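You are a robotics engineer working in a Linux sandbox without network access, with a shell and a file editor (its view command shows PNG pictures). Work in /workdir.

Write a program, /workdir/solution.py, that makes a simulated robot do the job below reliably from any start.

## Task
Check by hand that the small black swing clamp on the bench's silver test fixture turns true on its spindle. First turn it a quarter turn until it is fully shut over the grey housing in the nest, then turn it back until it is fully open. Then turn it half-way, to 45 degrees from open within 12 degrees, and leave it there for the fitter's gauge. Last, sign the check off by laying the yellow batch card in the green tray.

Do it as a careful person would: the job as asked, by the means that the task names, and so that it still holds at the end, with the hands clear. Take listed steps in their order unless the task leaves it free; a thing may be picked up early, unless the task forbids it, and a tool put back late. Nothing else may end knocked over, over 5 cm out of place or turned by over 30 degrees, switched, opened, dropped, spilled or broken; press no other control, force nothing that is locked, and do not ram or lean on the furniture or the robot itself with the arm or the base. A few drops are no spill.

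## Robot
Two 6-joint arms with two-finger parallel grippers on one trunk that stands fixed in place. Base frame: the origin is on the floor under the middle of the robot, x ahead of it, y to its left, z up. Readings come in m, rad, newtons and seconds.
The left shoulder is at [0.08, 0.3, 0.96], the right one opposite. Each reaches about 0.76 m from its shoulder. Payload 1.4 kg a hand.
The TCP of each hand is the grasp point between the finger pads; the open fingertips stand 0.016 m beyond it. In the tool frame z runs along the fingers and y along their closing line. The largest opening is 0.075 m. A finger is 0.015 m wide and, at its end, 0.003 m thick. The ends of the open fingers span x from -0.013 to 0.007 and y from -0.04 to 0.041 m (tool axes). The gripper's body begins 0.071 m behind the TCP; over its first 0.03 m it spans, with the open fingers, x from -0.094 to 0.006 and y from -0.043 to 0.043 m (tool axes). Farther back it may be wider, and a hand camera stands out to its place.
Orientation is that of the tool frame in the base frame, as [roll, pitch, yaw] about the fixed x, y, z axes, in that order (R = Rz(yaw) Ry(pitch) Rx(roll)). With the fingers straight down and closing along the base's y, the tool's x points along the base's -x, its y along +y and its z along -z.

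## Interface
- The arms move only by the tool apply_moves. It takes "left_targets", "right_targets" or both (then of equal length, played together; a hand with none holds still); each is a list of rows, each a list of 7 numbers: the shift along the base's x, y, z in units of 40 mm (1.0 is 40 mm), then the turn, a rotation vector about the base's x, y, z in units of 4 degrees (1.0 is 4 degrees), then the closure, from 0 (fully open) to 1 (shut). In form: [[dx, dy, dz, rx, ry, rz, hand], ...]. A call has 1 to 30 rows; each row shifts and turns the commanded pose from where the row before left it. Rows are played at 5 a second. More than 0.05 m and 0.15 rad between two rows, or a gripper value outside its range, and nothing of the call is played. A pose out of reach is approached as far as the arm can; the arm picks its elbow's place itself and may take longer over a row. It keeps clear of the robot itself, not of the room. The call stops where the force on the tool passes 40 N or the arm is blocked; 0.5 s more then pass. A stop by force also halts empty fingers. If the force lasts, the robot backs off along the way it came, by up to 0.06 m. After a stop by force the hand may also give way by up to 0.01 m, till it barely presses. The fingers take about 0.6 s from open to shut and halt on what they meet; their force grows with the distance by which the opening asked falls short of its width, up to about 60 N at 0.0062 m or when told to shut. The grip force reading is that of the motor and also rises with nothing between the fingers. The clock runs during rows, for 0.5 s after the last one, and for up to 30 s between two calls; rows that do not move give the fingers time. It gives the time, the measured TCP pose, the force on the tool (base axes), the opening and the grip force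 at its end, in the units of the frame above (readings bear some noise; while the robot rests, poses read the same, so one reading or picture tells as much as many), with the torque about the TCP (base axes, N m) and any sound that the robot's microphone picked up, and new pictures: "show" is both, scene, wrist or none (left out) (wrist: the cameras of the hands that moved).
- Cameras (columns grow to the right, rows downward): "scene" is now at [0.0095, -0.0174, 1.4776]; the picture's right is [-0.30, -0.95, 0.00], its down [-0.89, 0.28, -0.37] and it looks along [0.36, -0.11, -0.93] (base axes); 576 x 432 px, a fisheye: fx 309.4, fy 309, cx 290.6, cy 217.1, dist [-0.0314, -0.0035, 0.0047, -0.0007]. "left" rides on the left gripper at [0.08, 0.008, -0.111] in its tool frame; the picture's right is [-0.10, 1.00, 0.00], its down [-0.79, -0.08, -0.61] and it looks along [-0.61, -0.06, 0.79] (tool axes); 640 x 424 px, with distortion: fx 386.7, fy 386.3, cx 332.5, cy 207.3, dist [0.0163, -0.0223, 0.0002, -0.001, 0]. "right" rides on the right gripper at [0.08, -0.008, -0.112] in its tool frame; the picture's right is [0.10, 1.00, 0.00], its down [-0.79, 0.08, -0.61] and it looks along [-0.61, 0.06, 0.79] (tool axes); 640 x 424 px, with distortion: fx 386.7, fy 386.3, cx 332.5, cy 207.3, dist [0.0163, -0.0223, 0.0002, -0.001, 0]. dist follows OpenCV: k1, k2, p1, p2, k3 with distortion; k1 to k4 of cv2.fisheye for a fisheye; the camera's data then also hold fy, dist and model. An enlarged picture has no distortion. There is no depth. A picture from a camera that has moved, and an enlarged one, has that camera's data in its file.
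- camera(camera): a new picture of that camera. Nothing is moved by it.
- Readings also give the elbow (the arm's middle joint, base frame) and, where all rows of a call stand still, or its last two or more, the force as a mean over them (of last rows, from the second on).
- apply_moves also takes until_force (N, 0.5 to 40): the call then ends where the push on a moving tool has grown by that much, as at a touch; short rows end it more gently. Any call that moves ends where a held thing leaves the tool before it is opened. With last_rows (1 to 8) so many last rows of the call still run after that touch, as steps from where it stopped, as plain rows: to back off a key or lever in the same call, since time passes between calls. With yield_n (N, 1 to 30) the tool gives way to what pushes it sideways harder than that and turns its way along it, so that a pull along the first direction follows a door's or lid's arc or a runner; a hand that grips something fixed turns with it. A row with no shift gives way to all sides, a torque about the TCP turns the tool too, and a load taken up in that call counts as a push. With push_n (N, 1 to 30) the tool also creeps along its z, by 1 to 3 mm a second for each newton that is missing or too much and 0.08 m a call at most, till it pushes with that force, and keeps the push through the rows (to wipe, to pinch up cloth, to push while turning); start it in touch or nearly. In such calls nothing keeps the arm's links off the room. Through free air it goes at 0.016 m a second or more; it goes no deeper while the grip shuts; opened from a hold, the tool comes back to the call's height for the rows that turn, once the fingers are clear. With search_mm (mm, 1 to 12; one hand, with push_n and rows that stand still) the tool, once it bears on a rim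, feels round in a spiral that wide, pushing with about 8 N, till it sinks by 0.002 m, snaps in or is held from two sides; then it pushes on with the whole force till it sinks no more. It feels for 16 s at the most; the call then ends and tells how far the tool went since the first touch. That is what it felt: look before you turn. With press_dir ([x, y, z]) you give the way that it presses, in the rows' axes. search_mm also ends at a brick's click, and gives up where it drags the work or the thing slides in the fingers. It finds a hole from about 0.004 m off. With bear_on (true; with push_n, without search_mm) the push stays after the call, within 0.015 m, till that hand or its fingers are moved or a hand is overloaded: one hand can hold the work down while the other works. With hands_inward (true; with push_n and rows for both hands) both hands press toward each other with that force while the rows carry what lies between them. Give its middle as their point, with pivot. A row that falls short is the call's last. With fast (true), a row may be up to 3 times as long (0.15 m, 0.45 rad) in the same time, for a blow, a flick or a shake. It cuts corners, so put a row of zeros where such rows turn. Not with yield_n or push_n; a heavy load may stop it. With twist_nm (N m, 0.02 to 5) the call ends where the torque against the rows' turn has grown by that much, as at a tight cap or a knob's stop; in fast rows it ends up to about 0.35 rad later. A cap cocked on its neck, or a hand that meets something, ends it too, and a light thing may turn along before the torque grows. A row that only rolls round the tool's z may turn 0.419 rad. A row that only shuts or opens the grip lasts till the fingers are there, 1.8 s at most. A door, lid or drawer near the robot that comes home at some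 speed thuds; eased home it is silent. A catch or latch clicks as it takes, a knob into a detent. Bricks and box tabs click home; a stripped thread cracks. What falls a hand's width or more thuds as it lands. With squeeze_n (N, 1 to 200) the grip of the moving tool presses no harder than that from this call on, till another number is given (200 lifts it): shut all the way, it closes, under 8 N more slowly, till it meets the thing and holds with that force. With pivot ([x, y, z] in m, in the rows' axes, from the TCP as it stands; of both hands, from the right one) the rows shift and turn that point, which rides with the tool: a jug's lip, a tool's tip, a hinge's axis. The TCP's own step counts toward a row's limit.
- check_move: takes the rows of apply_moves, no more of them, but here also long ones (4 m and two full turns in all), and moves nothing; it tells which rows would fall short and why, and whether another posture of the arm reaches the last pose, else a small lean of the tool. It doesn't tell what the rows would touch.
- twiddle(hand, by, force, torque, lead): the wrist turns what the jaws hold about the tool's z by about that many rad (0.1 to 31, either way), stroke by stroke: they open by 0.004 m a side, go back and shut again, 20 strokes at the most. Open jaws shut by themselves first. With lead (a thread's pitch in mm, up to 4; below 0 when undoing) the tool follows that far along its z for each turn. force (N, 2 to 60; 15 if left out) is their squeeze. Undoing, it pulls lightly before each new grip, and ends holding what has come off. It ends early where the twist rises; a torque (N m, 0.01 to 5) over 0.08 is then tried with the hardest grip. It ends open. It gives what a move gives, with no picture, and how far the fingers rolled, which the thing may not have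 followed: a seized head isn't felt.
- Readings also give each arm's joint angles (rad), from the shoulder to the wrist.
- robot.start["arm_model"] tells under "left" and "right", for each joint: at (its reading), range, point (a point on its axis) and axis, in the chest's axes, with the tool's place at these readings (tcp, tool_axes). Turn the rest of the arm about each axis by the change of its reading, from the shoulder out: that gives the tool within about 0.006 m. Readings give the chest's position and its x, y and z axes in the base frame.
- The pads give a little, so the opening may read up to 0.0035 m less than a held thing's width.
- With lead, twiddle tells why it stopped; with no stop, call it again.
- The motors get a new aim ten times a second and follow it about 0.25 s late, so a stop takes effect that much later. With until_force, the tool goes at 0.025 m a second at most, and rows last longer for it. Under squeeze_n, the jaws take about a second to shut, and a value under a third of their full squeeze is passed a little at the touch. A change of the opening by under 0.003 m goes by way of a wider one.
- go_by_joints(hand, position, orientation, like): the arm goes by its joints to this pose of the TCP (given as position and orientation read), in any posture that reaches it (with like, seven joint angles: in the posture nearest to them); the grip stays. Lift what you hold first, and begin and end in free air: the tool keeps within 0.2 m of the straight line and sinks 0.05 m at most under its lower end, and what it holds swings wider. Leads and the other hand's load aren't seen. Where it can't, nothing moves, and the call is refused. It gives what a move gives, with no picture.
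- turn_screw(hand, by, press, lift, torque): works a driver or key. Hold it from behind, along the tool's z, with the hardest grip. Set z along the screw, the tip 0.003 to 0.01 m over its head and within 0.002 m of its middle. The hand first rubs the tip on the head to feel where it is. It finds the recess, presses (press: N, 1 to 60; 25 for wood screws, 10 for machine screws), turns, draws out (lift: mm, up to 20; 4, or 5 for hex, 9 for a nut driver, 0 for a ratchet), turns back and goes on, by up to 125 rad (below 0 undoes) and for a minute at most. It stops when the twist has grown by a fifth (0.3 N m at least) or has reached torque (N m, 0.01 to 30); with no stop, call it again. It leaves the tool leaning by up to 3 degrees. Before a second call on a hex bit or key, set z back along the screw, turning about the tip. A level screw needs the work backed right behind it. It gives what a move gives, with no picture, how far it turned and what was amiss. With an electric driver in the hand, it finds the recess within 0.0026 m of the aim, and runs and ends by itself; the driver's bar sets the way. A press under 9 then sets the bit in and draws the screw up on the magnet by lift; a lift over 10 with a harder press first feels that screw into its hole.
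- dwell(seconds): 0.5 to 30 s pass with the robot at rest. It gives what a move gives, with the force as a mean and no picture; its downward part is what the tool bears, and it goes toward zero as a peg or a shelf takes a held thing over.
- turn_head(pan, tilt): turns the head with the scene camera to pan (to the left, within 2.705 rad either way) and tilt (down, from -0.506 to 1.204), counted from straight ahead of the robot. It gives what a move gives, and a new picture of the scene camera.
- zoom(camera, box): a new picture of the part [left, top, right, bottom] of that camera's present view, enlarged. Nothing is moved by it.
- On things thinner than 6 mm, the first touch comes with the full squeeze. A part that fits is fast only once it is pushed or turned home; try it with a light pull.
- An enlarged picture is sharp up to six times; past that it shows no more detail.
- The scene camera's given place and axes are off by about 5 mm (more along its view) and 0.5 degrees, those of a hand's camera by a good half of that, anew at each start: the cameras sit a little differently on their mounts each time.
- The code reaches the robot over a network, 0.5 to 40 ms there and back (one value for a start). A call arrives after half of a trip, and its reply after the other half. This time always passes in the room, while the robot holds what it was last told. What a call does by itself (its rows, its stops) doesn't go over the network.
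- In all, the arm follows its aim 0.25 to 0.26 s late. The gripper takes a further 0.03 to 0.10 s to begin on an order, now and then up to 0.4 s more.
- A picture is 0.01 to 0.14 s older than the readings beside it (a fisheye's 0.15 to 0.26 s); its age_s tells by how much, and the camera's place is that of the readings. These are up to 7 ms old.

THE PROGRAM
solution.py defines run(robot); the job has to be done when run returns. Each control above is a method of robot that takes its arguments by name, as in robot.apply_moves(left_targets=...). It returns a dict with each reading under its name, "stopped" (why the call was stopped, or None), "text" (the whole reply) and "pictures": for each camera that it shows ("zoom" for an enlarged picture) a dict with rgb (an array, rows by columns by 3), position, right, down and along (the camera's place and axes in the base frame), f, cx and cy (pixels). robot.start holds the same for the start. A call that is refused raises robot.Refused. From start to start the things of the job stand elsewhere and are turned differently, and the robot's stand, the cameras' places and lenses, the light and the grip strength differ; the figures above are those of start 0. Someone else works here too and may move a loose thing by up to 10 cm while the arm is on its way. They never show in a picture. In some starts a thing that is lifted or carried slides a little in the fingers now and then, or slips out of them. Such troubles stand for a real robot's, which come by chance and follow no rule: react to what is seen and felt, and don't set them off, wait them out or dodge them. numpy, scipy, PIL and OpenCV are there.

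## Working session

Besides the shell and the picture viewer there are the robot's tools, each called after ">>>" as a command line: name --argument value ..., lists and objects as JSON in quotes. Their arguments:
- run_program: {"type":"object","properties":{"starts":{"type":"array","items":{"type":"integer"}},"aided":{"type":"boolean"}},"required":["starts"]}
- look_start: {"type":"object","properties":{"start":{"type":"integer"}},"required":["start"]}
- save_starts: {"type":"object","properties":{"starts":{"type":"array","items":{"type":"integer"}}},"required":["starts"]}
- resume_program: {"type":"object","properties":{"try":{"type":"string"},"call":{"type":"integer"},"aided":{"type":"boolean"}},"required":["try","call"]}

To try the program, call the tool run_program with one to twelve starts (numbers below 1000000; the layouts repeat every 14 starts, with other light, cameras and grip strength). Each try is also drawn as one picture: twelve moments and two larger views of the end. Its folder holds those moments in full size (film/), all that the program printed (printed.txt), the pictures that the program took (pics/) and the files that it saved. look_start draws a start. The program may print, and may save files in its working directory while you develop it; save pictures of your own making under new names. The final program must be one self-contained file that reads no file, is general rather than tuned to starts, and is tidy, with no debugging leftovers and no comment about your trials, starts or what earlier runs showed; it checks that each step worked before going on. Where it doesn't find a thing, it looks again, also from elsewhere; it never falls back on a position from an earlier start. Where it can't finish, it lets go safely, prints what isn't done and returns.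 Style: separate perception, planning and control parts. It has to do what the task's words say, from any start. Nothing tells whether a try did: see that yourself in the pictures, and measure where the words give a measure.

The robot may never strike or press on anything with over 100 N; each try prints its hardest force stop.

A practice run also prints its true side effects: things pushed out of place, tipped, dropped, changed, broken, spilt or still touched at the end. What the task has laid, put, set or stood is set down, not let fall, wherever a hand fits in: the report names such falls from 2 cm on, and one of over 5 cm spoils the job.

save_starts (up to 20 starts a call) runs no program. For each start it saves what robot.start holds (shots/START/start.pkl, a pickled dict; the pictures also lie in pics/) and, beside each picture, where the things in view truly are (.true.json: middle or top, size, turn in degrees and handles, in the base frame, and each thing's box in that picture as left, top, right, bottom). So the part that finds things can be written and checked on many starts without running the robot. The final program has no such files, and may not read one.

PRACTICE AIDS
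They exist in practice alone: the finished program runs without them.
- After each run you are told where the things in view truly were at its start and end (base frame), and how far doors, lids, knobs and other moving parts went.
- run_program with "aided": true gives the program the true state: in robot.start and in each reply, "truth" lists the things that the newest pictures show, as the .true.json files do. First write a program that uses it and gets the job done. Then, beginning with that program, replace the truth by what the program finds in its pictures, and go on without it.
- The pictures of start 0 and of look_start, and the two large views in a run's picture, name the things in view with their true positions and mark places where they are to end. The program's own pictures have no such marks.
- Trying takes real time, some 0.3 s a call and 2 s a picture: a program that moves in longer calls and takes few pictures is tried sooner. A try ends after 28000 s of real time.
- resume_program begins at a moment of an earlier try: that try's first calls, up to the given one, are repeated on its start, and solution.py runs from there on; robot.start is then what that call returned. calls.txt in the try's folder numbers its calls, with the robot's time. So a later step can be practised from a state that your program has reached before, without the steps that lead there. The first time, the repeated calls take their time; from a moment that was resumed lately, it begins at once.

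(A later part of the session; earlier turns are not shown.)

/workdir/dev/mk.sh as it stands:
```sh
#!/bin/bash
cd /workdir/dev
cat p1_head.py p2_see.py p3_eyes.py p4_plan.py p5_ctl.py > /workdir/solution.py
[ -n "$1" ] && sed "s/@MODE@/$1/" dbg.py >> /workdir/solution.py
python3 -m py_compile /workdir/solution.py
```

```bash
cd /workdir/dev && cat p5_ctl.py
```

```text
# =============================================================================
# Control
# =============================================================================


class Setback(Exception):
    """Something was not as expected; the step may be tried afresh."""


class Arm:
    """One soft arm: keeps track of the commanded pose, which the measured one trails."""

    def __init__(self, robot, side):
        self.robot, self.side = robot, side
        self.kinematics = Kinematics(robot.start, side)
        self.read(robot.start)
        self.camera = HandCamera(robot, self)
        self.command, self.opening = self.pose, min(self.width, JAW_SPAN)

    def read(self, reply):
        axes = Rotation.from_euler("xyz", reply[self.side + "_orientation"]).as_matrix()
        self.pose = Pose(np.array(reply[self.side + "_position"]), axes)
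        self.angles = np.array(reply[self.side + "_joint angles"])[self.kinematics.joints]
        self.width = reply[self.side + "_width"]
        self.torque = np.array(reply[self.side + "_wrist_torque"])

    def follow(self, path, step=0.03, turn=7.0, rest=1, **options):
        """Command (pose, opening) pairs in rows of at most this step and turn, then rest."""
        rows = []
        for pose, opening in path:
            shift, twist = pose.p - self.command.p, np.degrees(turn_between(self.command.R, pose.R))
            count = int(np.ceil(max(np.linalg.norm(shift) / step, np.linalg.norm(twist) / turn, 1)))
            for width in np.linspace(self.opening, opening, count + 1)[1:]:
                rows.append([*(shift / 0.04 / count), *(twist / 4 / count), np.clip(1 - width / JAW_SPAN, 0, 1)])
            self.command, self.opening = pose, opening
        rows = np.array(rows + [[0] * 6 + rows[-1][6:]] * rest)
        fell_short = False
        for chunk in np.array_split(rows, -(-len(rows) // 30)):
            reply = self.robot.apply_moves(**{self.side + "_targets": chunk.tolist()}, **options)
            self.read(reply)
            if reply["stopped"]:
                self.command = self.pose
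                raise Setback(f"the {self.side} arm was stopped: {reply['stopped']}")
            fell_short |= "as far as the arm can" in reply["text"]
        if fell_short:
            self.command = self.pose

    def move(self, *poses, **options):
        self.follow([(pose, self.opening) for pose in poses], **options)

    def shift(self, by, **options):
        self.move(self.command.shifted(by), **options)

    def set_jaws(self, opening, squeeze=None):
        options = {"squeeze_n": squeeze} if squeeze else {}
        self.follow([(self.command, opening)], rest=4, **options)

    def travel(self, goal, opening=None, step=0.03):
        """Go through free air with the joints turning evenly."""
        angles = self.kinematics.solve(goal)
        if angles is None:
            raise Setback(f"a pose is out of the {self.side} arm's reach")
        count = int(abs(angles - self.angles).max() / 0.06) + 2
        poses = [self.kinematics.forward(a)[0] for a in np.linspace(self.angles, angles, count)[1:-1]]
        self.follow([(pose, self.opening if opening is None else opening) for pose in poses + [goal]], step)
        if np.linalg.norm(goal.p - self.command.p) > 0.01:
            self.move(goal, step=0.015)

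    def reach(self, goal, tolerance=0.002, tries=4, step=0.008):
        """Bring the measured pose to the goal, leading the command by what the arm trails."""
        for _ in range(tries):
            self.move(Pose(self.command.p + goal.p - self.pose.p, goal.R @ self.pose.R.T @ self.command.R),
                      step=step, turn=3.5)
            if np.linalg.norm(goal.p - self.pose.p) < tolerance:
                break
        return np.linalg.norm(goal.p - self.pose.p)

    def rest(self):
        """Rise clear of the things on the bench and draw aside."""
        goal = rest_pose(self.kinematics)
        if np.linalg.norm(goal.p - self.pose.p) < 0.03:
            return
        rise = goal.p[2] - 0.045 - self.command.p[2]
        if rise > 0.01:
            inward = -spin(self.kinematics.azimuth(self.command.p))[:, 0]
            risen = [self.command.shifted(rise * UP + drawn * inward) for drawn in (0, 0.02, 0.04, 0.06)]
            self.move(next(filter(self.kinematics.reaches, risen), risen[-1]), step=0.02)
        self.travel(goal)


class ClampHand:
    """Turns the clamp in strokes, and checks each with the head camera."""

    STANDOFF, SQUEEZE = 0.085, 40
    STOP_TORQUE = {SHUT: 0.7, OPEN: 0.45}

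    def __init__(self, eyes, arm, open_clamp):
        self.eyes, self.arm, self.open_clamp = eyes, arm, open_clamp
        self.angle, self.post, self.dip = OPEN, open_clamp.p, GRIP_DIPS[0]

    def standoff(self, yaw, distance=STANDOFF, above=0.008):
        return grip_pose(self.post, yaw, self.angle, yaw, self.dip).backed(distance).shifted(above * UP)

    def circle_to(self, yaw, opening, distance=STANDOFF):
        start = bearing(self.arm.command.R[:, 2])
        yaws = np.linspace(start, yaw, int(abs(yaw - start) / 5) + 2)[1:]
        self.arm.follow([(self.standoff(y, distance), opening) for y in yaws])

    def sight(self, within):
        """Locate the post with the hand's camera."""
        expected = Pose(self.post, spin(self.angle) @ self.open_clamp.R)
        for _ in range(2):
            seen = self.arm.camera.find(clamp_model(self.angle), expected, within, least=0.55)
            if seen:
                self.post = seen.p
                return
        raise Setback("the hand's camera does not see the clamp")

    def come_near(self):
        """Come up to the clamp from a little below, since the hand's camera looks upward."""
        for aside, above in ((0, -0.02), (-15, -0.04), (15, 0.0)):
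            yaw = self.arm.kinematics.azimuth(self.post) + aside
            try:
                self.arm.travel(self.standoff(yaw, 0.115, above), 0.066)
                self.sight(0.06)
                self.arm.move(self.standoff(yaw, 0.075, -0.015), step=0.012)
                self.sight(0.03)
                return
            except Setback as setback:
                print("Trying again:", setback)
        raise Unfinished("the hand does not find its way to the clamp")

    def take_hold(self, stroke):
        arm, self.dip = self.arm, stroke.dip

        def grip():
            return grip_pose(self.post, self.open_clamp.heading + self.angle, self.angle,
                             stroke.yaw, stroke.dip, stroke.by_ends)

        self.circle_to(stroke.yaw, 0.066 if stroke.by_ends else 0.04)
        arm.move(grip().backed(0.065).shifted(-0.01 * UP), step=0.008)
        self.sight(0.03)
        arm.reach(grip().backed(0.048), tries=2)
        self.sight(0.012)
        arm.reach(grip().backed(0.03))
        if not arm.kinematics.reaches(grip()) or arm.reach(grip(), tolerance=0.003, tries=2) > 0.007:
            raise Setback("the hand does not get to the clamp's tab")
        arm.set_jaws(0, self.SQUEEZE)
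        self.check_hold(stroke)

    def check_hold(self, stroke):
        if abs(self.arm.width - (TAB_LENGTH if stroke.by_ends else TAB_THICKNESS)) > 0.006:
            raise Setback("the clamp's tab is not in the fingers")

    def swing(self, start, end):
        """Carry the tab round the spindle, which sinks as it shuts, as far as the arm reaches."""
        hand = self.arm.command
        angles = np.linspace(start, end, int(abs(end - start) / 2.5) + 2)[1:]
        path = [hand.swung(self.post, a - start).shifted(UP * (clamp_lift(a) - clamp_lift(start))) for a in angles]
        while path and not self.arm.kinematics.reaches(path[-1]):
            path.pop()
        self.arm.move(hand, *path, rest=2)

    def turn_home(self, stroke, stop):
        """Turn on in small steps until the stop is felt; True if it was."""
        way = 1 if stop == SHUT else -1
        angle = way * max(way * stroke.end - 6, way * stroke.start)
        self.swing(stroke.start, angle)
        while way * (angle - stroke.end) < 16:
            self.swing(angle, angle + 2 * way)
            angle += 2 * way
            if -way * self.arm.torque[2] > self.STOP_TORQUE[stop] and way * (angle - stroke.end) > -1:
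                return True
        return False

    def let_go(self, opening):
        """Open and back off, rising, since the arm droops as it draws in."""
        self.arm.set_jaws(opening)
        hand = self.arm.command
        distance = max(self.STANDOFF - (self.post - hand.p) @ hand.R[:, 2], 0.02)
        self.arm.move(hand.backed(0.008).shifted(0.012 * UP), hand.backed(distance).shifted(0.016 * UP), step=0.008)

    def inspect(self):
        """Swing the hand out of the head camera's way and read the clamp's angle."""
        side = -np.sign(self.arm.kinematics.shoulder[1])
        for aside, distance in ((38, 0.1), (45, 0.16)):
            self.circle_to(self.arm.kinematics.azimuth(self.post) + side * aside, self.arm.opening, distance)
            angle = self.eyes.clamp_angle(self.open_clamp)
            if angle is not None:
                return angle
        raise Unfinished("the clamp's angle cannot be seen")

    def turn_to(self, goal):
        for _ in range(8):
            stroke = plan_stroke(self.arm.kinematics, self.post, self.open_clamp.heading, self.angle, goal)
            if stroke is None:
                break
            at_stop = False
            try:
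                self.take_hold(stroke)
                if goal != HALF_WAY and abs(stroke.end - goal) < 1:
                    at_stop = self.turn_home(stroke, goal)
                else:
                    self.swing(stroke.start, stroke.end)
            except Setback as setback:
                print("Trying again:", setback)
            self.let_go(0.066 if stroke.by_ends else 0.04)
            self.angle = self.inspect()
            if abs(self.angle - goal) < 5 and (at_stop or goal == HALF_WAY):
                print(f"The clamp stands at {self.angle:.0f} degrees from open.")
                return
        raise Unfinished(f"the clamp did not get to {goal:.0f} degrees")


class CardHands:
    """Slides the card over the bench's edge, pinches it there and lays it in the tray."""

    PRESS, SQUEEZE = 0.007, 20

    def __init__(self, eyes, arms):
        self.eyes, self.arms = eyes, arms

    def sight(self, arm, expected, within):
        seen = arm.camera.find(CARD, expected, within, least=0.4)
        if not seen:
            raise Setback("the card is not where it was")
        return seen

    def press(self, arm, goal):
        """Lower the shut fingers until they stall on the card, then a little more."""
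        arm.reach(goal.shifted(0.005 * UP), tries=1)
        for _ in range(8):
            before = arm.pose.p[2]
            arm.shift(-0.004 * UP)
            if before - arm.pose.p[2] < 0.0015 and arm.pose.p[2] < goal.p[2] + 0.006:
                arm.shift(-(self.PRESS - 0.003) * UP)
                return
        raise Setback("the fingers did not meet the card")

    def drag(self, arm, card, shift):
        """Draw the card along under the pressing fingers, watching it, then take the strain out of the arm."""
        start, goal, length = arm.pose.p, card.p + shift, np.linalg.norm(shift)
        short, slip = min(0.04, length / 2), 0.015
        for _ in range(16):
            seen = self.eyes.card_near(card)
            if seen and np.linalg.norm(seen.p - card.p) > slip:
                break
            if seen:
                card, short, slip = seen, 0, 0.015
            left, before = (goal - card.p) * LEVEL, arm.pose.p
            ahead = left @ shift / length - short
            if (ahead < 0.002 or np.linalg.norm(before - start) > 1.3 * length + 0.015
                    or np.linalg.norm(arm.command.p - before) > 0.07):
                break
            arm.shift(left / np.linalg.norm(left) * min(ahead, 0.04), step=0.006)
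            card = card.shifted((arm.pose.p - before) * LEVEL)
            slip += 0.25 * np.linalg.norm(arm.pose.p - before)
        arm.shift((arm.pose.p - arm.command.p) * LEVEL, step=0.006)

    def slide(self, card, edge, shift):
        point = card.p + edge.R[:, 0] * np.clip(0.034 - wanted_inset(card, edge), 0, 0.018)
        plans = [(*press_pose(arm.kinematics, point, shift), arm) for arm in self.arms]
        _, pose, arm = max(plans, key=lambda plan: plan[0])
        if pose is None:
            raise Unfinished("the card is out of reach")
        on_card = card.local(point)
        arm.travel(pose.shifted(HOVER * UP), PINCH_OPENING)
        arm.camera.take()
        arm.follow([(pose.shifted(0.05 * UP), 0)], step=0.015, rest=4, squeeze_n=self.SQUEEZE)
        seen = self.sight(arm, card, 0.05)
        try:
            arm.reach(pose.shifted(seen.place(on_card) - point + 0.018 * UP), tries=1)
            seen = self.sight(arm, seen, 0.012)
            self.press(arm, pose.shifted(seen.place(on_card) - point))
            self.drag(arm, card, shift)
        finally:
            arm.shift(0.05 * UP, step=0.01)

    def pinch(self, arm, survey):
        """Pinch the overhang and lift the card."""
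        card, _, edge = survey
        pose = pinch_pose(arm.kinematics, card, edge)
        on_card, outward = card.local(pose.p), -edge.R[:, 0]
        clear = outward * (overhang(card, edge) - 0.002)
        arm.travel(pose.shifted(clear + HOVER * UP), PINCH_OPENING)
        arm.move(pose.shifted(clear + 0.055 * UP), step=0.015)
        seen = card

        def grip():
            return Pose(seen.p + spin(seen.heading) @ on_card, pose.R)

        try:
            seen = self.sight(arm, seen, 0.045)
            arm.reach(grip().shifted(clear), tolerance=0.004, tries=2)
            seen = self.sight(arm, seen, 0.015)
            still = self.eyes.card_near(card)
            if not still or np.linalg.norm(still.p - card.p) > 0.004:
                raise Setback("the card has been moved")
            arm.reach(grip().shifted(0.012 * outward), tries=2)
            seen = self.sight(arm, seen, 0.01)
            arm.reach(grip())
        except Setback:
            arm.move(Pose(np.r_[(pose.p + clear)[:2], arm.command.p[2]], pose.R), step=0.008)
            raise
        arm.set_jaws(0, self.SQUEEZE)
        lifted = arm.command.shifted(0.065 * UP - 0.02 * outward)
        arm.move(lifted, lifted.shifted(0.02 * UP - 0.05 * outward), step=0.008)
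        return held_corners(seen, grip()), seen.p - card.p

    def check_load(self, arm, held, offset):
        """The card's corners in the tool frame, updated if the head camera sees it in the fingers."""
        self.eyes.look()
        card = self.eyes.held_card(arm.pose.shifted(-offset))
        if card:
            return arm.pose.local(card.shifted(offset).place(CARD[0][1])) * [1, 0, 1]
        if self.eyes.lying_card() or not arm.camera.sees_held_card():
            raise Setback("the card is not in the fingers")
        return held

    def carry(self, arm, tray, held, offset):
        """Bring the card over the tray; the path on which to lay it down.

        The offset takes places from the head camera's frame to that of the arm's readings.
        """
        lookout = arm.command
        for _ in range(6):
            held = self.check_load(arm, held, offset)
            tray = self.eyes.tray(tray) or tray
            if self.eyes.tray_has_moved(tray):
                arm.move(Pose(np.r_[lookout.p[:2], arm.command.p[2]], lookout.R), step=0.015, turn=4)
                continue
            lay = plan_lay(arm.kinematics, held, tray.shifted(offset))
            if lay is None:
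                raise Setback("the card does not fit into the tray from here")
            above = lay.path[0][0].shifted(0.055 * UP)
            if np.linalg.norm(above.p - arm.pose.p) < 0.02 and np.linalg.norm(turn_between(above.R, arm.pose.R)) < 0.3:
                return lay.path
            arm.shift(UP * max(above.p[2] - arm.command.p[2], 0), step=0.01)
            arm.move(above, step=0.015, turn=4)
        raise Setback("the hand does not get over the tray")

    def lay(self, arm, path):
        """Lower the card until its far edge bears, then let it slide off the lower finger."""
        arm.reach(path[0][0], tries=2)
        lead = arm.command.p - arm.pose.p
        arm.follow([(pose.shifted(lead), opening) for pose, opening in path[1:]], step=0.003, turn=2)
        hand = arm.command
        away = hand.shifted(-0.012 * spin(bearing(hand.R[:, 2]))[:, 0] + 0.008 * UP)
        arm.move(away, away.backed(0.03), step=0.004)
        arm.move(away.backed(0.08), step=0.01)

    def transfer(self, arm, survey):
        """Pinch the card and lay it in the tray; failing that, back on the bench."""
        held, offset = self.pinch(arm, survey)
        hand = arm.pose
        spot = np.r_[hand.backed(-TIP).p[:2], survey.card.p[2] + offset[2]]
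        way_back = lay_path(spot, bearing(hand.R[:, 2]), 90 * np.sign(hand.R[2, 1]), held)
        try:
            path = self.carry(arm, survey.tray, held, offset)
        except Setback:
            if not self.eyes.lying_card():
                arm.move(way_back[0][0].shifted(0.055 * UP), step=0.015, turn=4)
                self.lay(arm, way_back)
            raise
        self.lay(arm, path)

    def put_in_tray(self):
        for _ in range(12):
            for arm in self.arms:
                arm.rest()
            survey = self.eyes.survey()
            if not survey.card or not survey.tray:
                raise Unfinished("the card or the tray cannot be found")
            if lies_in(survey.card, survey.tray):
                print("The card lies in the tray.")
                return
            if not survey.edge:
                raise Unfinished("the card does not lie flat by the bench's edge")
            plans = [(*plan_pick(arm.kinematics, *survey), arm) for arm in self.arms]
            _, slides, arm = min(plans, key=lambda plan: plan[0])
            if slides is None:
                raise Unfinished("there is no free way for the card to the bench's edge and into the tray")
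            try:
                if slides:
                    self.slide(survey.card, survey.edge, slides[0])
                else:
                    self.transfer(arm, survey)
            except Setback as setback:
                print("Trying again:", setback)
        raise Unfinished("the card did not get into the tray")


# =============================================================================
# The job
# =============================================================================


def check_clamp(eyes, arms, to_do):
    open_clamp = eyes.find_clamp()
    if open_clamp is None:
        raise Unfinished("the clamp cannot be found")
    arm = min(arms, key=lambda arm: np.linalg.norm(arm.kinematics.shoulder - open_clamp.p))
    hand = ClampHand(eyes, arm, open_clamp)
    hand.come_near()
    for goal in (SHUT, OPEN, HALF_WAY):
        hand.turn_to(goal)
        to_do.pop(0)


def run(robot):
    to_do = ["shut the clamp", "open the clamp", "set the clamp half-way", "lay the card in the tray"]
    eyes, arms = Eyes(robot), [Arm(robot, side) for side in ("left", "right")]
    try:
        for arm in arms:
            arm.rest()
        eyes.survey()
        check_clamp(eyes, arms, to_do)
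        CardHands(eyes, arms).put_in_tray()
        print("Done.")
    except (Unfinished, Setback, robot.Refused) as trouble:
        print(f"Stopped, as {trouble}. Not done: {', '.join(to_do)}.")
```

```bash
cd /workdir/dev && cat dbg.py odd.py ed.py dv.py; ls ../runs
```

```text
# ---- development wrapper
import time as _time
_MODE = "@MODE@"
class _Spy:
    def __init__(s, robot):
        s._r=robot; s.start=robot.start; s.Refused=robot.Refused
    def __getattr__(s, name):
        f=getattr(s._r,name)
        def g(**kw):
            r=f(**kw)
            if name=='apply_moves':
                import sys
                fr=sys._getframe(1); names=[]
                arm=fr.f_locals.get('self')
                while fr and len(names)<5: names.append(fr.f_code.co_name); fr=fr.f_back
                names=[n for n in names if n not in('follow','move','shift','put_in_tray','run','_run','check_clamp')]
                side=arm.side; p=np.array(r[side+'_position']); R=Rotation.from_euler('xyz',r[side+'_orientation']).as_matrix()
                tr={t['name']:t for t in r.get('truth',[])}; ex=''
                if 'test fixture clamp' in tr and p[0]>.6: ex+=' ang %.1f'%tr['test fixture clamp']['now']
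                elif 'batch card' in tr: ex+=' card %s %s %s'%tuple(tr['batch card'].get(k) for k in('centre','yaw','tilt'))
                print('M %.0f'%r['t'],side[0],'<'.join(names[:2]),np.round(p,3).tolist(),'yaw%.0f'%bearing(R[:,2]),'e',np.round((p-arm.command.p)*1e3).astype(int).tolist(),'F',np.round(r[side+'_contact_force']).astype(int).tolist(),'Tz',r[side+'_wrist_torque'][2],'w',r[side+'_width'],'el%.2f'%r[side+'_joint angles'][3],r.get('heard',''),r['stopped'] or '',[l for l in r['text'].splitlines() if 'as far as' in l] or '',ex)
            return r
        return g
def _fmt(v):
    if isinstance(v,Pose): return '(%.3f %.3f %.3f h%.1f t%.1f)'%(*v.p,v.heading,v.tilt)
    if isinstance(v,(tuple,list)): return '['+' '.join(map(_fmt,v))+']'
    if isinstance(v,np.ndarray): return str(np.round(v,3).tolist())
    if isinstance(v,float): return '%.3f'%v
    return str(v)
_q=[]
_fit=fit
def fit(*a,**k):
    m=_fit(*a,**k); _q.append(round(float(m.quality),2)); return m
def _wrap(owner,name,post=lambda v,a:v):
    f=owner[name] if isinstance(owner,dict) else getattr(owner,name)
    def g(*a,**k):
        _q.clear(); t=_time.process_time(); v=f(*a,**k); print('V',name,_fmt(post(v,a)),'q',_q[-4:],'cpu%.1f'%(_time.process_time()-t)); return v
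    if isinstance(owner,dict): owner[name]=g
    else: setattr(owner,name,g)
for _n in('survey','tray','card_near','held_card','find_clamp','clamp_angle'): _wrap(Eyes,_n)
_wrap(HandCamera,'find',lambda v,a:(v,np.round(a[0].offset*1e3,1),a[0].quality))
_wrap(HandCamera,'sees_held_card'); _wrap(Eyes,'tray_has_moved')
for _n in('grip_range','plan_stroke','plan_pick'): _wrap(globals(),_n)
_wrap(globals(),'plan_lay',lambda v,a:(v and (v.path[0][0].p,bearing(v.path[0][0].R[:,2]),v.room),a[1][:,[0,2]]))
if _MODE=='card':
    def check_clamp(*a): pass
if _MODE=='clamp':
    CardHands.put_in_tray=lambda s:None
_run=run
def run(robot): _run(_Spy(robot))
import sys,re
for d in sys.argv[1:]:
    print('==',d); L=open(d+'/printed.txt').read().splitlines(); prev=''; big={}
    for l in L:
        m=re.match(r'M \d+ (\w) (\S+) .* e \[(-?\d+), (-?\d+), (-?\d+)\] F \[(-?\d+), (-?\d+), (-?\d+)\]',l)
        show=False
        if m:
            e=[abs(int(m[i])) for i in(3,4,5)]; F=max(abs(int(m[i])) for i in(6,7,8))
            b=(max(e)>16 and not re.match('drag|press|set_jaws<pinch|travel',m[2])) or (m[2].startswith('travel') and 16<max(e)<70)
            show=(b and not big.get(m[1])) or F>22 or 'stopp' in l or 'thud' in l or 'as far as' in l
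            big[m[1]]=b
        elif not l.startswith('V') or 'plan_pick' in l or 'moved True' in l or 'sees_held_card F' in l or ('None' in l and ' tray ' not in l and 'survey' not in l and 'held_card' not in l): show=True
        if show: print(l[:165])
def sub(f,a,b):
    f='/workdir/dev/'+f
    s=open(f).read(); assert s.count(a)==1,(f,a,s.count(a)); open(f,'w').write(s.replace(a,b))
def between(f,a,b,new):
    f='/workdir/dev/'+f
    s=open(f).read(); assert s.count(a)==1,(f,a,s.count(a)); i=s.index(a); j=s.index(b,i) if b else len(s); open(f,'w').write(s[:i]+new+s[j:])
import pickle,json,glob,sys
from PIL import Image
for f in ('p1_head','p2_see','p3_eyes','p4_plan','p5_ctl'): exec(open('/workdir/dev/'+f+'.py').read())
def load(path):
    path=path.replace('.png','')
    p=json.load(open(path+'.json')); p={k:(np.array(v) if isinstance(v,list) else v) for k,v in p.items()}
    p['rgb']=np.array(Image.open(path+'.png').convert('RGB')); return p
def start(i): return pickle.load(open(f'/workdir/shots/{i}/start.pkl','rb'))
def truth(i): return {t['name']:t for c in('left','right','scene') for t in json.load(open(f'/workdir/shots/{i}/pics/000_{c}.true.json'))['things']}
def draw(pic,model,pose,k=2,size=None,flip=False):
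    im=cv2.resize((255*(pic['rgb']/255.)**.75).astype(np.uint8),None,fx=k,fy=k,interpolation=cv2.INTER_CUBIC)
    o=outline(pic,model,pose,3.)
    for q,s in zip(o.pixels,o.signs): cv2.circle(im,tuple(int(round((v+.5)*k-.5)) for v in q),1,[(0,255,255),(255,0,0),(255,0,255)][s],-1)
    if size:
        w,h=size;c=o.pixels.mean(0)*k if len(o.pixels) else (0,0)
        im=cv2.copyMakeBorder(im,h,h,w,w,cv2.BORDER_CONSTANT); u,v=int(c[0])+w,int(c[1])+h
        im=im[v-h//2:v+h//2,u-w//2:u+w//2]
    return im[::-1,::-1] if flip else im
def grid(ims,cols,name='a'):
    ims=list(ims)
    while len(ims)%cols: ims.append(ims[0]*0)
    Image.fromarray(np.vstack([np.hstack(ims[i:i+cols]) for i in range(0,len(ims),cols)])).save(f'/workdir/pics/{name}.png')
def tcp(s,side): return Pose(np.array(s[side+'_position']),Rotation.from_euler('xyz',s[side+'_orientation']).as_matrix())
002_start1
003_start0
004_start0
005_start0
006_start0
007_start12
008_start12
009_start12
010_start12
011_start3
012_start3
013_start3
014_start0
015_start0
016_start0
017_start1
017_start2
017_start4
017_start5
017_start6
017_start7
018_start1
019_start1
```

```bash
cd /workdir/dev && ./mk.sh all && echo ok
```

```text
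ok
```

>>> run_program --starts '[5,8,9,13]' --aided true

```text
start 5: the program ran to its end; ended at 387 s after 233 calls; force stops 0; side effects: none; picture: runs/020_start5/film.png
truly, at the start (base frame, m): test fixture clamp middle [0.738, 0.187, 1.064], turned to 0.0 degrees (shut 90.0, open 0.0); batch card middle [0.452, 0.101, 0.88], turned -144.0 degrees; green pass tray middle [0.473, -0.199, 0.902], turned -98.0 degrees; terminal block middle [0.65, 0.315, 0.893], turned -87.0 degrees; terminal block middle [0.645, 0.225, 0.893], turned -114.0 degrees; top drawer middle [0.552, -0.505, 0.676], slid to 0.0 (shut 0.0, open 0.42); switch housing middle [0.648, 0.5, 0.892], turned -87.0 degrees; terminal block middle [0.669, -0.196, 0.905], turned -87.0 degrees; switch housing middle [0.682, -0.217, 0.896], turned -87.0 degrees
truly, at the end (base frame, m): test fixture clamp middle [0.749, 0.191, 1.06], turned to 45.4 degrees (shut 90.0, open 0.0); batch card middle [0.49, -0.197, 0.884], turned 143.0 degrees; green pass tray middle [0.473, -0.199, 0.902], turned -98.0 degrees
truly, parts that move: test fixture clamp turns from 90 (shut) to 0 (open) degrees: 0 at the start, 0 to 90 on the way, 45.4 at the end; top drawer slides from 0 (shut) to 420 (open) mm: 0 at the start, 0 to 0 on the way, 0 at the end; press ram slides from -1 (shut) to 52 (open) mm: -0 at the start, -0 to -0 on the way, -0 at the end; test fixture clamp spindle slides from 0 (shut) to 8 (open) mm: 0 at the start, 0 to 8 on the way, 4 at the end; press lever turns from 0 (shut) to 70 (open) degrees: -0 at the start, -0 to -0 on the way, -0 at the end; test fixture tilting table turns from 0 (shut) to 65 (open) degrees: 0 at the start, 0 to 0 on the way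, 0 at the end; test fixture clamp pad slides from 0 (shut) to 3 (open) mm: -0 at the start, -0 to 1.2 on the way, -0 at the end; air valve turns from 0 (shut) to 90 (open) degrees: 90 at the start, 90 to 90 on the way, 90 at the end
03 el2.46     card [0.358, 0.096, 0.88] -145.0 0
M 352 l set_jaws<pinch [0.315, 0.092, 0.894] yaw5 e [1, 2, 13] F [0, 1, 2] Tz -0.13 w 0.0053 el2.46     card [0.363, 0.098, 0.889] -145.0 7
M 356 l pinch<transfer [0.38, 0.093, 0.964] yaw4 e [-4, 3, -2] F [-1, 3, 0] Tz 0.05 w 0.0 el2.27     card [0.423, 0.097, 0.945] -145.0 24
V held_card (0.428 0.099 0.946 h35.7 t24.0) q [0.88] cpu0.1
V tray (0.481 -0.192 0.878 h82.3 t0.1) q [0.81, 0.81] cpu0.1
V tray_has_moved False q [] cpu0.0
V plan_lay [[[0.463, -0.141, 0.942] -72.714 0.009] [[0.07, 0.097], [0.009, -0.014], [-0.058, 0.022], [0.004, 0.134]]] q [] cpu0.7
M 359 l carry<transfer [0.382, 0.092, 0.991] yaw4 e [-2, 2, -6] F [-1, 0, -2] Tz 0.04 w 0.0 el2.19     card [0.425, 0.095, 0.972] -145.0 24
M 364 l carry<transfer [0.459, -0.139, 0.999] yaw-72 e [-4, 2, 2] F [-3, 2, -1] Tz 0.03 w 0.0 el1.67     card [0.47, -0.192, 0.987] 141.0 25
V held_card (0.477 -0.189 0.984 h-38.6 t25.7) q [0.86] cpu0.1
V tray (0.481 -0.192 0.878 h82.3 t0.1) q [0.6, 0.6] cpu0.1
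V tray_has_moved False q [] cpu0.0
V plan_lay [[[0.458, -0.126, 0.941] -64.721 0.009] [[0.075, 0.088], [0.009, -0.02], [-0.056, 0.019], [0.01, 0.127]]] q [] cpu0.8
M 367 l reach<lay [0.459, -0.126, 0.945] yaw-65 e [-2, 2, 6] F [0, 1, 2] Tz -0.03 w 0.0 el1.82     card [0.478, -0.174, 0.932] 148.0 26
M 368 l reach<lay [0.458, -0.126, 0.941] yaw-65 e [-2, 2, 6] F [0, 0, 2] Tz -0.07 w 0.0 el1.83     card [0.477, -0.174, 0.928] 148.0 26
M 372 l lay<transfer [0.466, -0.144, 0.913] yaw-65 e [-3, 2, 3] F [-4, 5, -1] Tz -0.01 w 0.034 el1.07     card [0.491, -0.198, 0.897] 144.0 12
M 375 l lay<transfer [0.454, -0.123, 0.938] yaw-65 e [-3, -2, -6] F [4, -6, 2] Tz 0.02 w 0.034 el1.17     card [0.49, -0.197, 0.884] 143.0 0
M 377 l lay<transfer [0.444, -0.099, 0.979] yaw-64 e [-2, -2, -6] F [4, -4, 0] Tz 0.04 w 0.034 el1.20     card [0.49, -0.197, 0.884] 143.0 0
M 378 l rest [0.442, -0.096, 0.995] yaw-64 e [-3, 1, -9] F [0, -2, -1] Tz 0.09 w 0.034 el1.13     card [0.49, -0.197, 0.884] 143.0 0
M 383 l travel<rest [0.491, 0.272, 1.019] yaw-20 e [258, -235, -30] F [8, -1, 2] Tz -0.01 w 0.034 el1.31     card [0.49, -0.197, 0.884] 143.0 0
M 387 l travel<rest [0.234, 0.509, 1.049] yaw48 e [1, 2, 0] F [3, 1, 3] Tz -0.02 w 0.034 el1.58     card [0.49, -0.197, 0.884] 143.0 0
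V tray (0.481 -0.192 0.878 h82.4 t0.1) q [0.81] cpu0.1
V survey [(0.495 -0.192 0.885 h143.7 t0.2) (0.481 -0.192 0.878 h82.4 t0.1) (0.407 -0.180 0.885 h-7.5 t0.0)] q [0.81] cpu0.3
The card lies in the tray.
Done.

start 8: the program ran to its end; ended at 329 s after 196 calls; force stops 0; side effects: none; picture: runs/020_start8/film.png
truly, at the start (base frame, m): test fixture clamp middle [0.738, 0.187, 1.064], turned to 0.0 degrees (shut 90.0, open 0.0); batch card middle [0.435, 0.082, 0.88], turned 138.0 degrees; green pass tray middle [0.437, -0.167, 0.902], turned 111.0 degrees; terminal block middle [0.645, 0.233, 0.893], turned -114.0 degrees; top drawer middle [0.552, -0.505, 0.676], slid to 0.0 (shut 0.0, open 0.42); terminal block middle [0.65, 0.323, 0.893], turned -87.0 degrees; terminal block middle [0.669, -0.188, 0.905], turned -87.0 degrees; switch housing middle [0.682, -0.209, 0.896], turned -87.0 degrees; switch housing middle [0.648, 0.5, 0.892], turned -87.0 degrees
truly, at the end (base frame, m): test fixture clamp middle [0.748, 0.191, 1.06], turned to 43.2 degrees (shut 90.0, open 0.0); batch card middle [0.462, -0.189, 0.884], turned 97.0 degrees; green pass tray middle [0.437, -0.167, 0.902], turned 111.0 degrees
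truly, parts that move: test fixture clamp turns from 90 (shut) to 0 (open) degrees: 0 at the start, 0 to 90 on the way, 43.2 at the end; top drawer slides from 0 (shut) to 420 (open) mm: 0 at the start, 0 to 0 on the way, 0 at the end; press ram slides from -1 (shut) to 52 (open) mm: -0 at the start, -0 to -0 on the way, -0 at the end; test fixture clamp spindle slides from 0 (shut) to 8 (open) mm: 0 at the start, 0 to 8 on the way, 3.8 at the end; press lever turns from 0 (shut) to 70 (open) degrees: -0 at the start, -0 to -0 on the way, -0 at the end; test fixture tilting table turns from 0 (shut) to 65 (open) degrees: 0 at the start, 0 to 0 on the way, 0 at the end; test fixture clamp pad slides from 0 (shut) to 3 (open) mm: -0 at the start, -0 to 1.2 on the way, -0 at the end; air valve turns from 0 (shut) to 90 (open) degrees: 90 at the start, 90 to 90 on the way, 90 at the end
, 0, -2] Tz 0.09 w 0.0501 el2.51     card [0.356, 0.08, 0.88] 137.0 0
M 295 l set_jaws<pinch [0.318, 0.103, 0.903] yaw6 e [4, -1, 21] F [-1, -1, 4] Tz 0.02 w 0.0 el2.50     card [0.363, 0.081, 0.896] 136.0 18
M 299 l pinch<transfer [0.379, 0.106, 0.962] yaw4 e [-6, 1, -4] F [-4, 5, -1] Tz 0.02 w 0.0 el2.32     card [0.42, 0.082, 0.948] 132.0 24
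V held_card (0.416 0.082 0.944 h131.7 t24.0) q [0.9] cpu0.1
V tray (0.432 -0.164 0.874 h111.1 t0.1) q [0.99, 0.99] cpu0.2
V tray_has_moved False q [] cpu0.0
V plan_lay [[[0.419, -0.122, 0.939] -33.889 0.024] [[0.001, -0.015], [-0.097, 0.065], [-0.049, 0.124], [0.049, 0.043]]] q [] cpu0.7
M 302 l carry<transfer [0.38, 0.104, 0.987] yaw4 e [-4, 0, -8] F [-1, -1, -3] Tz 0.03 w 0.0 el2.26     card [0.422, 0.08, 0.972] 132.0 24
M 306 l carry<transfer [0.418, -0.121, 0.996] yaw-33 e [-1, 1, 1] F [-2, 4, 0] Tz 0.08 w 0.0 el1.69     card [0.436, -0.17, 0.98] 94.0 28
V held_card (0.428 -0.168 0.980 h94.5 t27.7) q [0.68] cpu0.1
V tray (0.433 -0.164 0.874 h110.9 t0.1) q [0.42, 0.72] cpu0.1
V tray_has_moved False q [] cpu0.0
V plan_lay [[[0.416, -0.13, 0.939] -25.849 0.024] [[0.002, -0.023], [-0.095, 0.06], [-0.045, 0.118], [0.051, 0.035]]] q [] cpu0.7
M 309 l reach<lay [0.414, -0.131, 0.937] yaw-27 e [-3, 0, -1] F [-2, 5, 0] Tz -0.05 w 0.0 el1.66     card [0.437, -0.176, 0.918] 100.0 29
M 310 l reach<lay [0.416, -0.13, 0.939] yaw-26 e [-3, 0, 0] F [-1, 4, 0] Tz -0.04 w 0.0 el1.65     card [0.44, -0.174, 0.922] 102.0 28
M 314 l lay<transfer [0.432, -0.141, 0.918] yaw-26 e [-5, -2, 2] F [-4, 6, -1] Tz 0.0 w 0.0338 el0.85     card [0.458, -0.193, 0.899] 101.0 14
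M 317 l lay<transfer [0.41, -0.128, 0.94] yaw-26 e [-1, -1, -9] F [5, -8, 1] Tz -0.02 w 0.0338 el0.95     card [0.462, -0.189, 0.884] 97.0 0
M 319 l lay<transfer [0.385, -0.117, 0.98] yaw-25 e [-3, -2, -11] F [1, -2, 0] Tz -0.01 w 0.0338 el0.95     card [0.462, -0.189, 0.884] 97.0 0
M 320 l rest [0.386, -0.118, 0.999] yaw-26 e [-2, -3, -5] F [0, 2, -1] Tz -0.03 w 0.0338 el0.87     card [0.462, -0.189, 0.884] 97.0 0
M 324 l travel<rest [0.468, 0.295, 1.033] yaw17 e [234, -212, -16] F [7, -2, 4] Tz 0.0 w 0.0338 el1.22     card [0.462, -0.189, 0.884] 97.0 0
M 328 l travel<rest [0.231, 0.507, 1.049] yaw50 e [-2, 1, 0] F [0, 1, 1] Tz -0.03 w 0.0338 el1.59     card [0.462, -0.189, 0.884] 97.0 0
V tray (0.432 -0.164 0.874 h111.1 t0.1) q [0.99] cpu0.0
V survey [(0.457 -0.188 0.880 h96.3 t0.1) (0.432 -0.164 0.874 h111.1 t0.1) None] q [0.99] cpu0.3
The card lies in the tray.
Done.

start 9: the program ran to its end; ended at 299 s after 178 calls; force stops 0; side effects: none; picture: runs/020_start9/film.png
truly, at the start (base frame, m): test fixture clamp middle [0.738, 0.187, 1.064], turned to 0.0 degrees (shut 90.0, open 0.0); batch card middle [0.52, 0.125, 0.88], turned 152.0 degrees; green pass tray middle [0.418, -0.158, 0.902], turned 81.0 degrees; terminal block middle [0.589, 0.26, 0.893], turned -114.0 degrees; top drawer middle [0.552, -0.505, 0.676], slid to 0.0 (shut 0.0, open 0.42); switch housing middle [0.626, -0.182, 0.896], turned -87.0 degrees; terminal block middle [0.613, -0.161, 0.905], turned -87.0 degrees; terminal block middle [0.614, -0.016, 0.905], turned -90.0 degrees; switch housing middle [0.648, 0.5, 0.892], turned -87.0 degrees; switch housing middle [0.626, -0.038, 0.896], turned -90.0 degrees
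truly, at the end (base frame, m): test fixture clamp middle [0.749, 0.191, 1.06], turned to 44.5 degrees (shut 90.0, open 0.0); batch card middle [0.412, -0.156, 0.884], turned 85.0 degrees; green pass tray middle [0.411, -0.154, 0.902], turned 81.0 degrees; terminal block middle [0.594, 0.35, 0.893], turned -87.0 degrees; switch housing middle [0.648, 0.5, 0.892], turned -87.0 degrees
truly, parts that move: test fixture clamp turns from 90 (shut) to 0 (open) degrees: 0 at the start, 0 to 90 on the way, 44.5 at the end; top drawer slides from 0 (shut) to 420 (open) mm: 0 at the start, 0 to 0 on the way, 0 at the end; press ram slides from -1 (shut) to 52 (open) mm: -0 at the start, -0 to -0 on the way, -0 at the end; test fixture clamp spindle slides from 0 (shut) to 8 (open) mm: 0 at the start, 0 to 8 on the way, 4 at the end; test fixture tilting table turns from 0 (shut) to 65 (open) degrees: 0 at the start, 0 to 0 on the way, 0 at the end; test fixture clamp pad slides from 0 (shut) to 3 (open) mm: -0 at the start, -0 to 1.2 on the way, -0 at the end; press lever turns from 0 (shut) to 70 (open) degrees: -0 at the start, -0 to -0 on the way, -0 at the end; air valve turns from 0 (shut) to 90 (open) degrees: 90 at the start, 90 to 90 on the way, 90 at the end
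w 0.0502 el2.86     card [0.355, 0.176, 0.88] 155.0 0
M 266 l set_jaws<pinch [0.296, 0.185, 0.9] yaw5 e [2, 1, 3] F [-1, 2, 3] Tz -0.1 w 0.0044 el2.85     card [0.362, 0.177, 0.89] 156.0 9
M 270 l pinch<transfer [0.36, 0.187, 0.971] yaw4 e [-3, 4, -11] F [-2, 2, -1] Tz 0.03 w 0.0 el2.61     card [0.418, 0.176, 0.941] 152.0 26
V held_card (0.413 0.179 0.944 h152.0 t26.3) q [0.87] cpu0.1
V tray (0.412 -0.150 0.880 h80.5 t0.2) q [0.99, 0.98] cpu0.1
V tray_has_moved False q [] cpu0.0
V plan_lay [[[0.408, -0.095, 0.946] -68.674 0.024] [[-0.023, -0.018], [-0.084, 0.093], [-0.018, 0.13], [0.043, 0.019]]] q [] cpu0.7
M 272 l carry<transfer [0.361, 0.185, 0.989] yaw4 e [-2, 2, -12] F [0, 0, -3] Tz 0.03 w 0.0 el2.55     card [0.419, 0.174, 0.958] 152.0 26
M 276 l carry<transfer [0.406, -0.094, 0.995] yaw-68 e [-2, 2, -6] F [-3, 2, -1] Tz 0.04 w 0.0 el2.03     card [0.414, -0.146, 0.952] 78.0 31
V held_card (0.407 -0.139 0.954 h77.6 t31.1) q [0.9] cpu0.1
V tray (0.412 -0.152 0.880 h80.0 t0.2) q [0.81, 0.8] cpu0.1
V tray_has_moved False q [] cpu0.0
V plan_lay [[[0.403, -0.097, 0.948] -68.828 0.024] [[-0.023, -0.009], [-0.086, 0.101], [-0.02, 0.138], [0.043, 0.028]]] q [] cpu0.7
M 279 l reach<lay [0.408, -0.1, 0.96] yaw-69 e [3, -2, 6] F [0, 0, 4] Tz 0.0 w 0.0 el2.11     card [0.418, -0.152, 0.919] 78.0 29
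M 280 l reach<lay [0.407, -0.1, 0.958] yaw-69 e [6, -5, 16] F [0, 0, 3] Tz 0.03 w 0.0 el2.12     card [0.418, -0.152, 0.918] 79.0 28
M 285 l lay<transfer [0.41, -0.113, 0.921] yaw-68 e [5, -2, 16] F [-4, 6, 4] Tz -0.13 w 0.0335 el1.58     card [0.421, -0.161, 0.898] 83.0 13
M 288 l lay<transfer [0.395, -0.087, 0.927] yaw-69 e [1, -2, -11] F [2, -3, 0] Tz 0.04 w 0.0335 el1.64     card [0.412, -0.156, 0.884] 85.0 0
M 290 l lay<transfer [0.387, -0.062, 0.969] yaw-68 e [2, -1, -11] F [2, -3, 0] Tz 0.04 w 0.0335 el1.64     card [0.412, -0.156, 0.884] 85.0 0
M 291 l rest [0.385, -0.06, 0.988] yaw-69 e [0, 1, -16] F [-1, -1, -2] Tz 0.03 w 0.0335 el1.58     card [0.412, -0.156, 0.884] 85.0 0
M 295 l travel<rest [0.436, 0.322, 1.004] yaw-13 e [202, -184, -45] F [7, -1, 2] Tz -0.07 w 0.0335 el1.62     card [0.412, -0.156, 0.884] 85.0 0
M 299 l travel<rest [0.237, 0.509, 1.04] yaw51 e [3, 2, -9] F [1, 1, 0] Tz -0.03 w 0.0335 el1.61     card [0.412, -0.156, 0.884] 85.0 0
V tray (0.406 -0.146 0.880 h80.5 t0.2) q [0.98] cpu0.0
V survey [(0.404 -0.149 0.888 h85.0 t0.3) (0.406 -0.146 0.880 h80.5 t0.2) (0.328 -0.137 0.888 h-9.0 t0.0)] q [0.98] cpu0.4
The card lies in the tray.
Done.

start 13: the program ran to its end; ended at 308 s after 185 calls; force stops 0; side effects: none; picture: runs/020_start13/film.png
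truly, at the start (base frame, m): test fixture clamp middle [0.738, 0.287, 1.064], turned to 0.0 degrees (shut 90.0, open 0.0); batch card middle [0.444, 0.173, 0.88], turned 128.0 degrees; green pass tray middle [0.402, -0.09, 0.902], turned -90.0 degrees; terminal block middle [0.592, 0.084, 0.905], turned -90.0 degrees; top drawer middle [0.552, -0.405, 0.676], slid to 0.0 (shut 0.0, open 0.42); switch housing middle [0.604, 0.062, 0.896], turned -90.0 degrees; terminal block middle [0.591, -0.061, 0.905], turned -87.0 degrees; switch housing middle [0.604, -0.082, 0.896], turned -87.0 degrees; black parts tray middle [0.657, -0.01, 0.891], turned -90.0 degrees
truly, at the end (base frame, m): test fixture clamp middle [0.749, 0.291, 1.06], turned to 45.0 degrees (shut 90.0, open 0.0); batch card middle [0.403, -0.091, 0.884], turned 61.0 degrees; green pass tray middle [0.402, -0.09, 0.902], turned -90.0 degrees; terminal block middle [0.572, 0.45, 0.893], turned -87.0 degrees; terminal block middle [0.567, 0.36, 0.893], turned -114.0 degrees
truly, parts that move: test fixture clamp turns from 90 (shut) to 0 (open) degrees: 0 at the start, 0 to 90 on the way, 45 at the end; top drawer slides from 0 (shut) to 420 (open) mm: 0 at the start, 0 to 0 on the way, 0 at the end; test fixture clamp spindle slides from 0 (shut) to 8 (open) mm: 0 at the start, 0 to 8 on the way, 4 at the end; test fixture clamp pad slides from 0 (shut) to 3 (open) mm: -0 at the start, -0 to 1.2 on the way, -0 at the end; test fixture tilting table turns from 0 (shut) to 65 (open) degrees: 0 at the start, 0 to 0 on the way, 0 at the end; press ram slides from -1 (shut) to 52 (open) mm: -0 at the start, -0 to -0 on the way, -0 at the end; press lever turns from 0 (shut) to 70 (open) degrees: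 -0 at the start, -0 to -0 on the way, -0 at the end; air valve turns from 0 (shut) to 90 (open) degrees: 90 at the start, 90 to 90 on the way, 90 at the end
0.0496 el2.93     card [0.355, 0.187, 0.88] 129.0 0
M 276 l set_jaws<pinch [0.302, 0.203, 0.905] yaw5 e [3, 2, 14] F [-1, 1, 3] Tz 0.02 w 0.0024 el2.92     card [0.365, 0.184, 0.892] 128.0 15
M 280 l pinch<transfer [0.364, 0.206, 0.973] yaw4 e [-5, 5, -3] F [-1, -1, -2] Tz 0.09 w 0.0 el2.64     card [0.42, 0.182, 0.942] 123.0 26
V held_card (0.416 0.181 0.942 h123.0 t26.3) q [0.89] cpu0.1
V tray (0.397 -0.088 0.880 h89.8 t0.1) q [0.81, 0.81] cpu0.1
V tray_has_moved False q [] cpu0.0
V plan_lay [[[0.374, -0.038, 0.95] -41.147 0.024] [[0.001, -0.007], [-0.107, 0.06], [-0.067, 0.124], [0.041, 0.057]]] q [] cpu0.7
M 282 l carry<transfer [0.366, 0.204, 1.0] yaw4 e [-3, 3, -5] F [0, 0, -3] Tz 0.04 w 0.0 el2.56     card [0.421, 0.18, 0.969] 123.0 26
M 286 l carry<transfer [0.372, -0.031, 1.003] yaw-40 e [-2, 7, -1] F [-2, 5, -1] Tz 0.05 w 0.0 el2.20     card [0.394, -0.08, 0.965] 78.0 31
V held_card (0.389 -0.080 0.964 h78.2 t31.1) q [0.83] cpu0.1
V tray (0.397 -0.088 0.880 h89.6 t0.2) q [0.62, 0.63] cpu0.2
V tray_has_moved False q [] cpu0.0
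V plan_lay [[[0.38, -0.032, 0.95] -49.116 0.024] [[0.005, -0.005], [-0.103, 0.062], [-0.062, 0.127], [0.045, 0.059]]] q [] cpu0.9
M 289 l reach<lay [0.379, -0.035, 0.956] yaw-50 e [-3, 3, 4] F [-2, 0, 1] Tz 0.06 w 0.0 el2.34     card [0.39, -0.088, 0.917] 69.0 31
M 290 l reach<lay [0.382, -0.035, 0.954] yaw-50 e [-2, 0, 9] F [0, -2, 3] Tz 0.03 w 0.0 el2.34     card [0.393, -0.089, 0.916] 69.0 30
M 294 l lay<transfer [0.393, -0.042, 0.917] yaw-49 e [-3, 4, 1] F [-5, 4, -1] Tz 0.02 w 0.0336 el1.81     card [0.403, -0.091, 0.884] 61.0 0
M 298 l lay<transfer [0.376, -0.022, 0.945] yaw-49 e [-2, 3, -5] F [0, 0, -2] Tz -0.04 w 0.0336 el1.84     card [0.403, -0.091, 0.884] 61.0 0
M 300 l lay<transfer [0.358, -0.001, 0.984] yaw-49 e [-2, 4, -7] F [1, 0, -2] Tz -0.07 w 0.0336 el1.83     card [0.403, -0.091, 0.884] 61.0 0
M 300 l rest [0.358, -0.002, 0.996] yaw-49 e [-2, 3, -8] F [0, 0, -3] Tz -0.03 w 0.0336 el1.78     card [0.403, -0.091, 0.884] 61.0 0
M 304 l travel<rest [0.394, 0.35, 1.013] yaw5 e [161, -156, -36] F [1, 0, 0] Tz -0.02 w 0.0336 el1.69     card [0.403, -0.091, 0.884] 61.0 0
M 308 l travel<rest [0.23, 0.511, 1.043] yaw50 e [-3, 5, -6] F [0, -1, -2] Tz -0.04 w 0.0336 el1.59     card [0.403, -0.091, 0.884] 61.0 0
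V tray (0.397 -0.088 0.880 h89.7 t0.1) q [0.82] cpu0.1
V survey [(0.398 -0.091 0.883 h61.0 t0.0) (0.397 -0.088 0.880 h89.7 t0.1) (0.321 -0.089 0.883 h-1.5 t0.0)] q [0.82] cpu0.4
The card lies in the tray.
Done.
```

```bash
cd /workdir/runs && python3 ../dev/odd.py 020_*
```

```text
== 020_start13
The clamp stands at 90 degrees from open.
Trying again: the hand does not get to the clamp's tab
The clamp stands at 0 degrees from open.
The clamp stands at 45 degrees from open.
V plan_pick [0.046 [[-0.092, 0.001, 0.0]]] q [] cpu0.7
V plan_pick [inf None] q [] cpu0.0
V find [None [1.8, -0.6, -2.5] 0.664] q [0.19, 0.13] cpu0.3
Trying again: the card is not where it was
V plan_pick [0.138 [[-0.105, -0.08, -0.0]]] q [] cpu0.9
V plan_pick [inf None] q [] cpu0.0
V plan_pick [-0.097 []] q [] cpu0.7
V plan_pick [inf None] q [] cpu0.0
The card lies in the tray.
Done.
== 020_start5
The clamp stands at 91 degrees from open.
M 111 l let_go<turn_to [0.701, 0.267, 1.044] yaw-50 e [-2, -2, -20] F [-3, -1, -2] Tz 0.08 w 0.0398 el1.16     ang 39.4
M 124 l reach<take_hold [0.762, 0.197, 1.076] yaw30 e [-2, -1, 17] F [10, -3, 2] Tz -0.02 w 0.0656 el0.53     ang 39.4
Trying again: the hand does not get to the clamp's tab
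Trying again: the hand does not get to the clamp's tab
The clamp stands at -0 degrees from open.
Trying again: the hand does not get to the clamp's tab
The clamp stands at 46 degrees from open.
V plan_pick [0.108 [[-0.095, 0.0, 0.0]]] q [] cpu1.0
V plan_pick [0.116 [[-0.095, -0.06, -0.0]]] q [] cpu0.7
V card_near None q [0.21] cpu0.1
V plan_pick [0.047 [[-0.033, 0.0, 0.0]]] q [] cpu0.9
V plan_pick [0.061 [[-0.033, -0.06, -0.0]]] q [] cpu0.8
V plan_pick [-0.037 []] q [] cpu0.7
V plan_pick [0.028 [[-0.001, -0.06, -0.0]]] q [] cpu0.7
The card lies in the tray.
Done.
== 020_start8
Trying again: the hand does not get to the clamp's tab
The clamp stands at 91 degrees from open.
The clamp stands at 0 degrees from open.
The clamp stands at 44 degrees from open.
V plan_pick [0.035 [[-0.079, 0.0, 0.0]]] q [] cpu0.7
V plan_pick [inf None] q [] cpu0.0
V plan_pick [-0.095 []] q [] cpu0.9
V plan_pick [inf None] q [] cpu0.0
The card lies in the tray.
Done.
== 020_start9
M 79 l set_jaws<let_go [0.733, 0.201, 1.087] yaw0 e [0, -1, 6] F [-1, 1, 0] Tz -0.08 w 0.0406 el1.29   ["left hand out of reach, approached as far as the arm can: ro
The clamp stands at 90 degrees from open.
M 110 l let_go<turn_to [0.687, 0.274, 1.088] yaw-55 e [3, 1, -17] F [8, 2, 1] Tz 0.05 w 0.0395 el1.04     ang 35.8
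The clamp stands at 0 degrees from open.
The clamp stands at 44 degrees from open.
V plan_pick [0.116 [[-0.163, 0.0, 0.0]]] q [] cpu0.7
V plan_pick [inf None] q [] cpu0.0
V find [None [4.8, -5.6, -2.6] 0.680] q [0.33, 0.23] cpu0.4
Trying again: the card is not where it was
V plan_pick [0.198 [[-0.24, 0.003, 0.0]]] q [] cpu0.7
V plan_pick [inf None] q [] cpu0.0
V plan_pick [-0.096 []] q [] cpu0.7
V plan_pick [inf None] q [] cpu0.0
The card lies in the tray.
Done.
```

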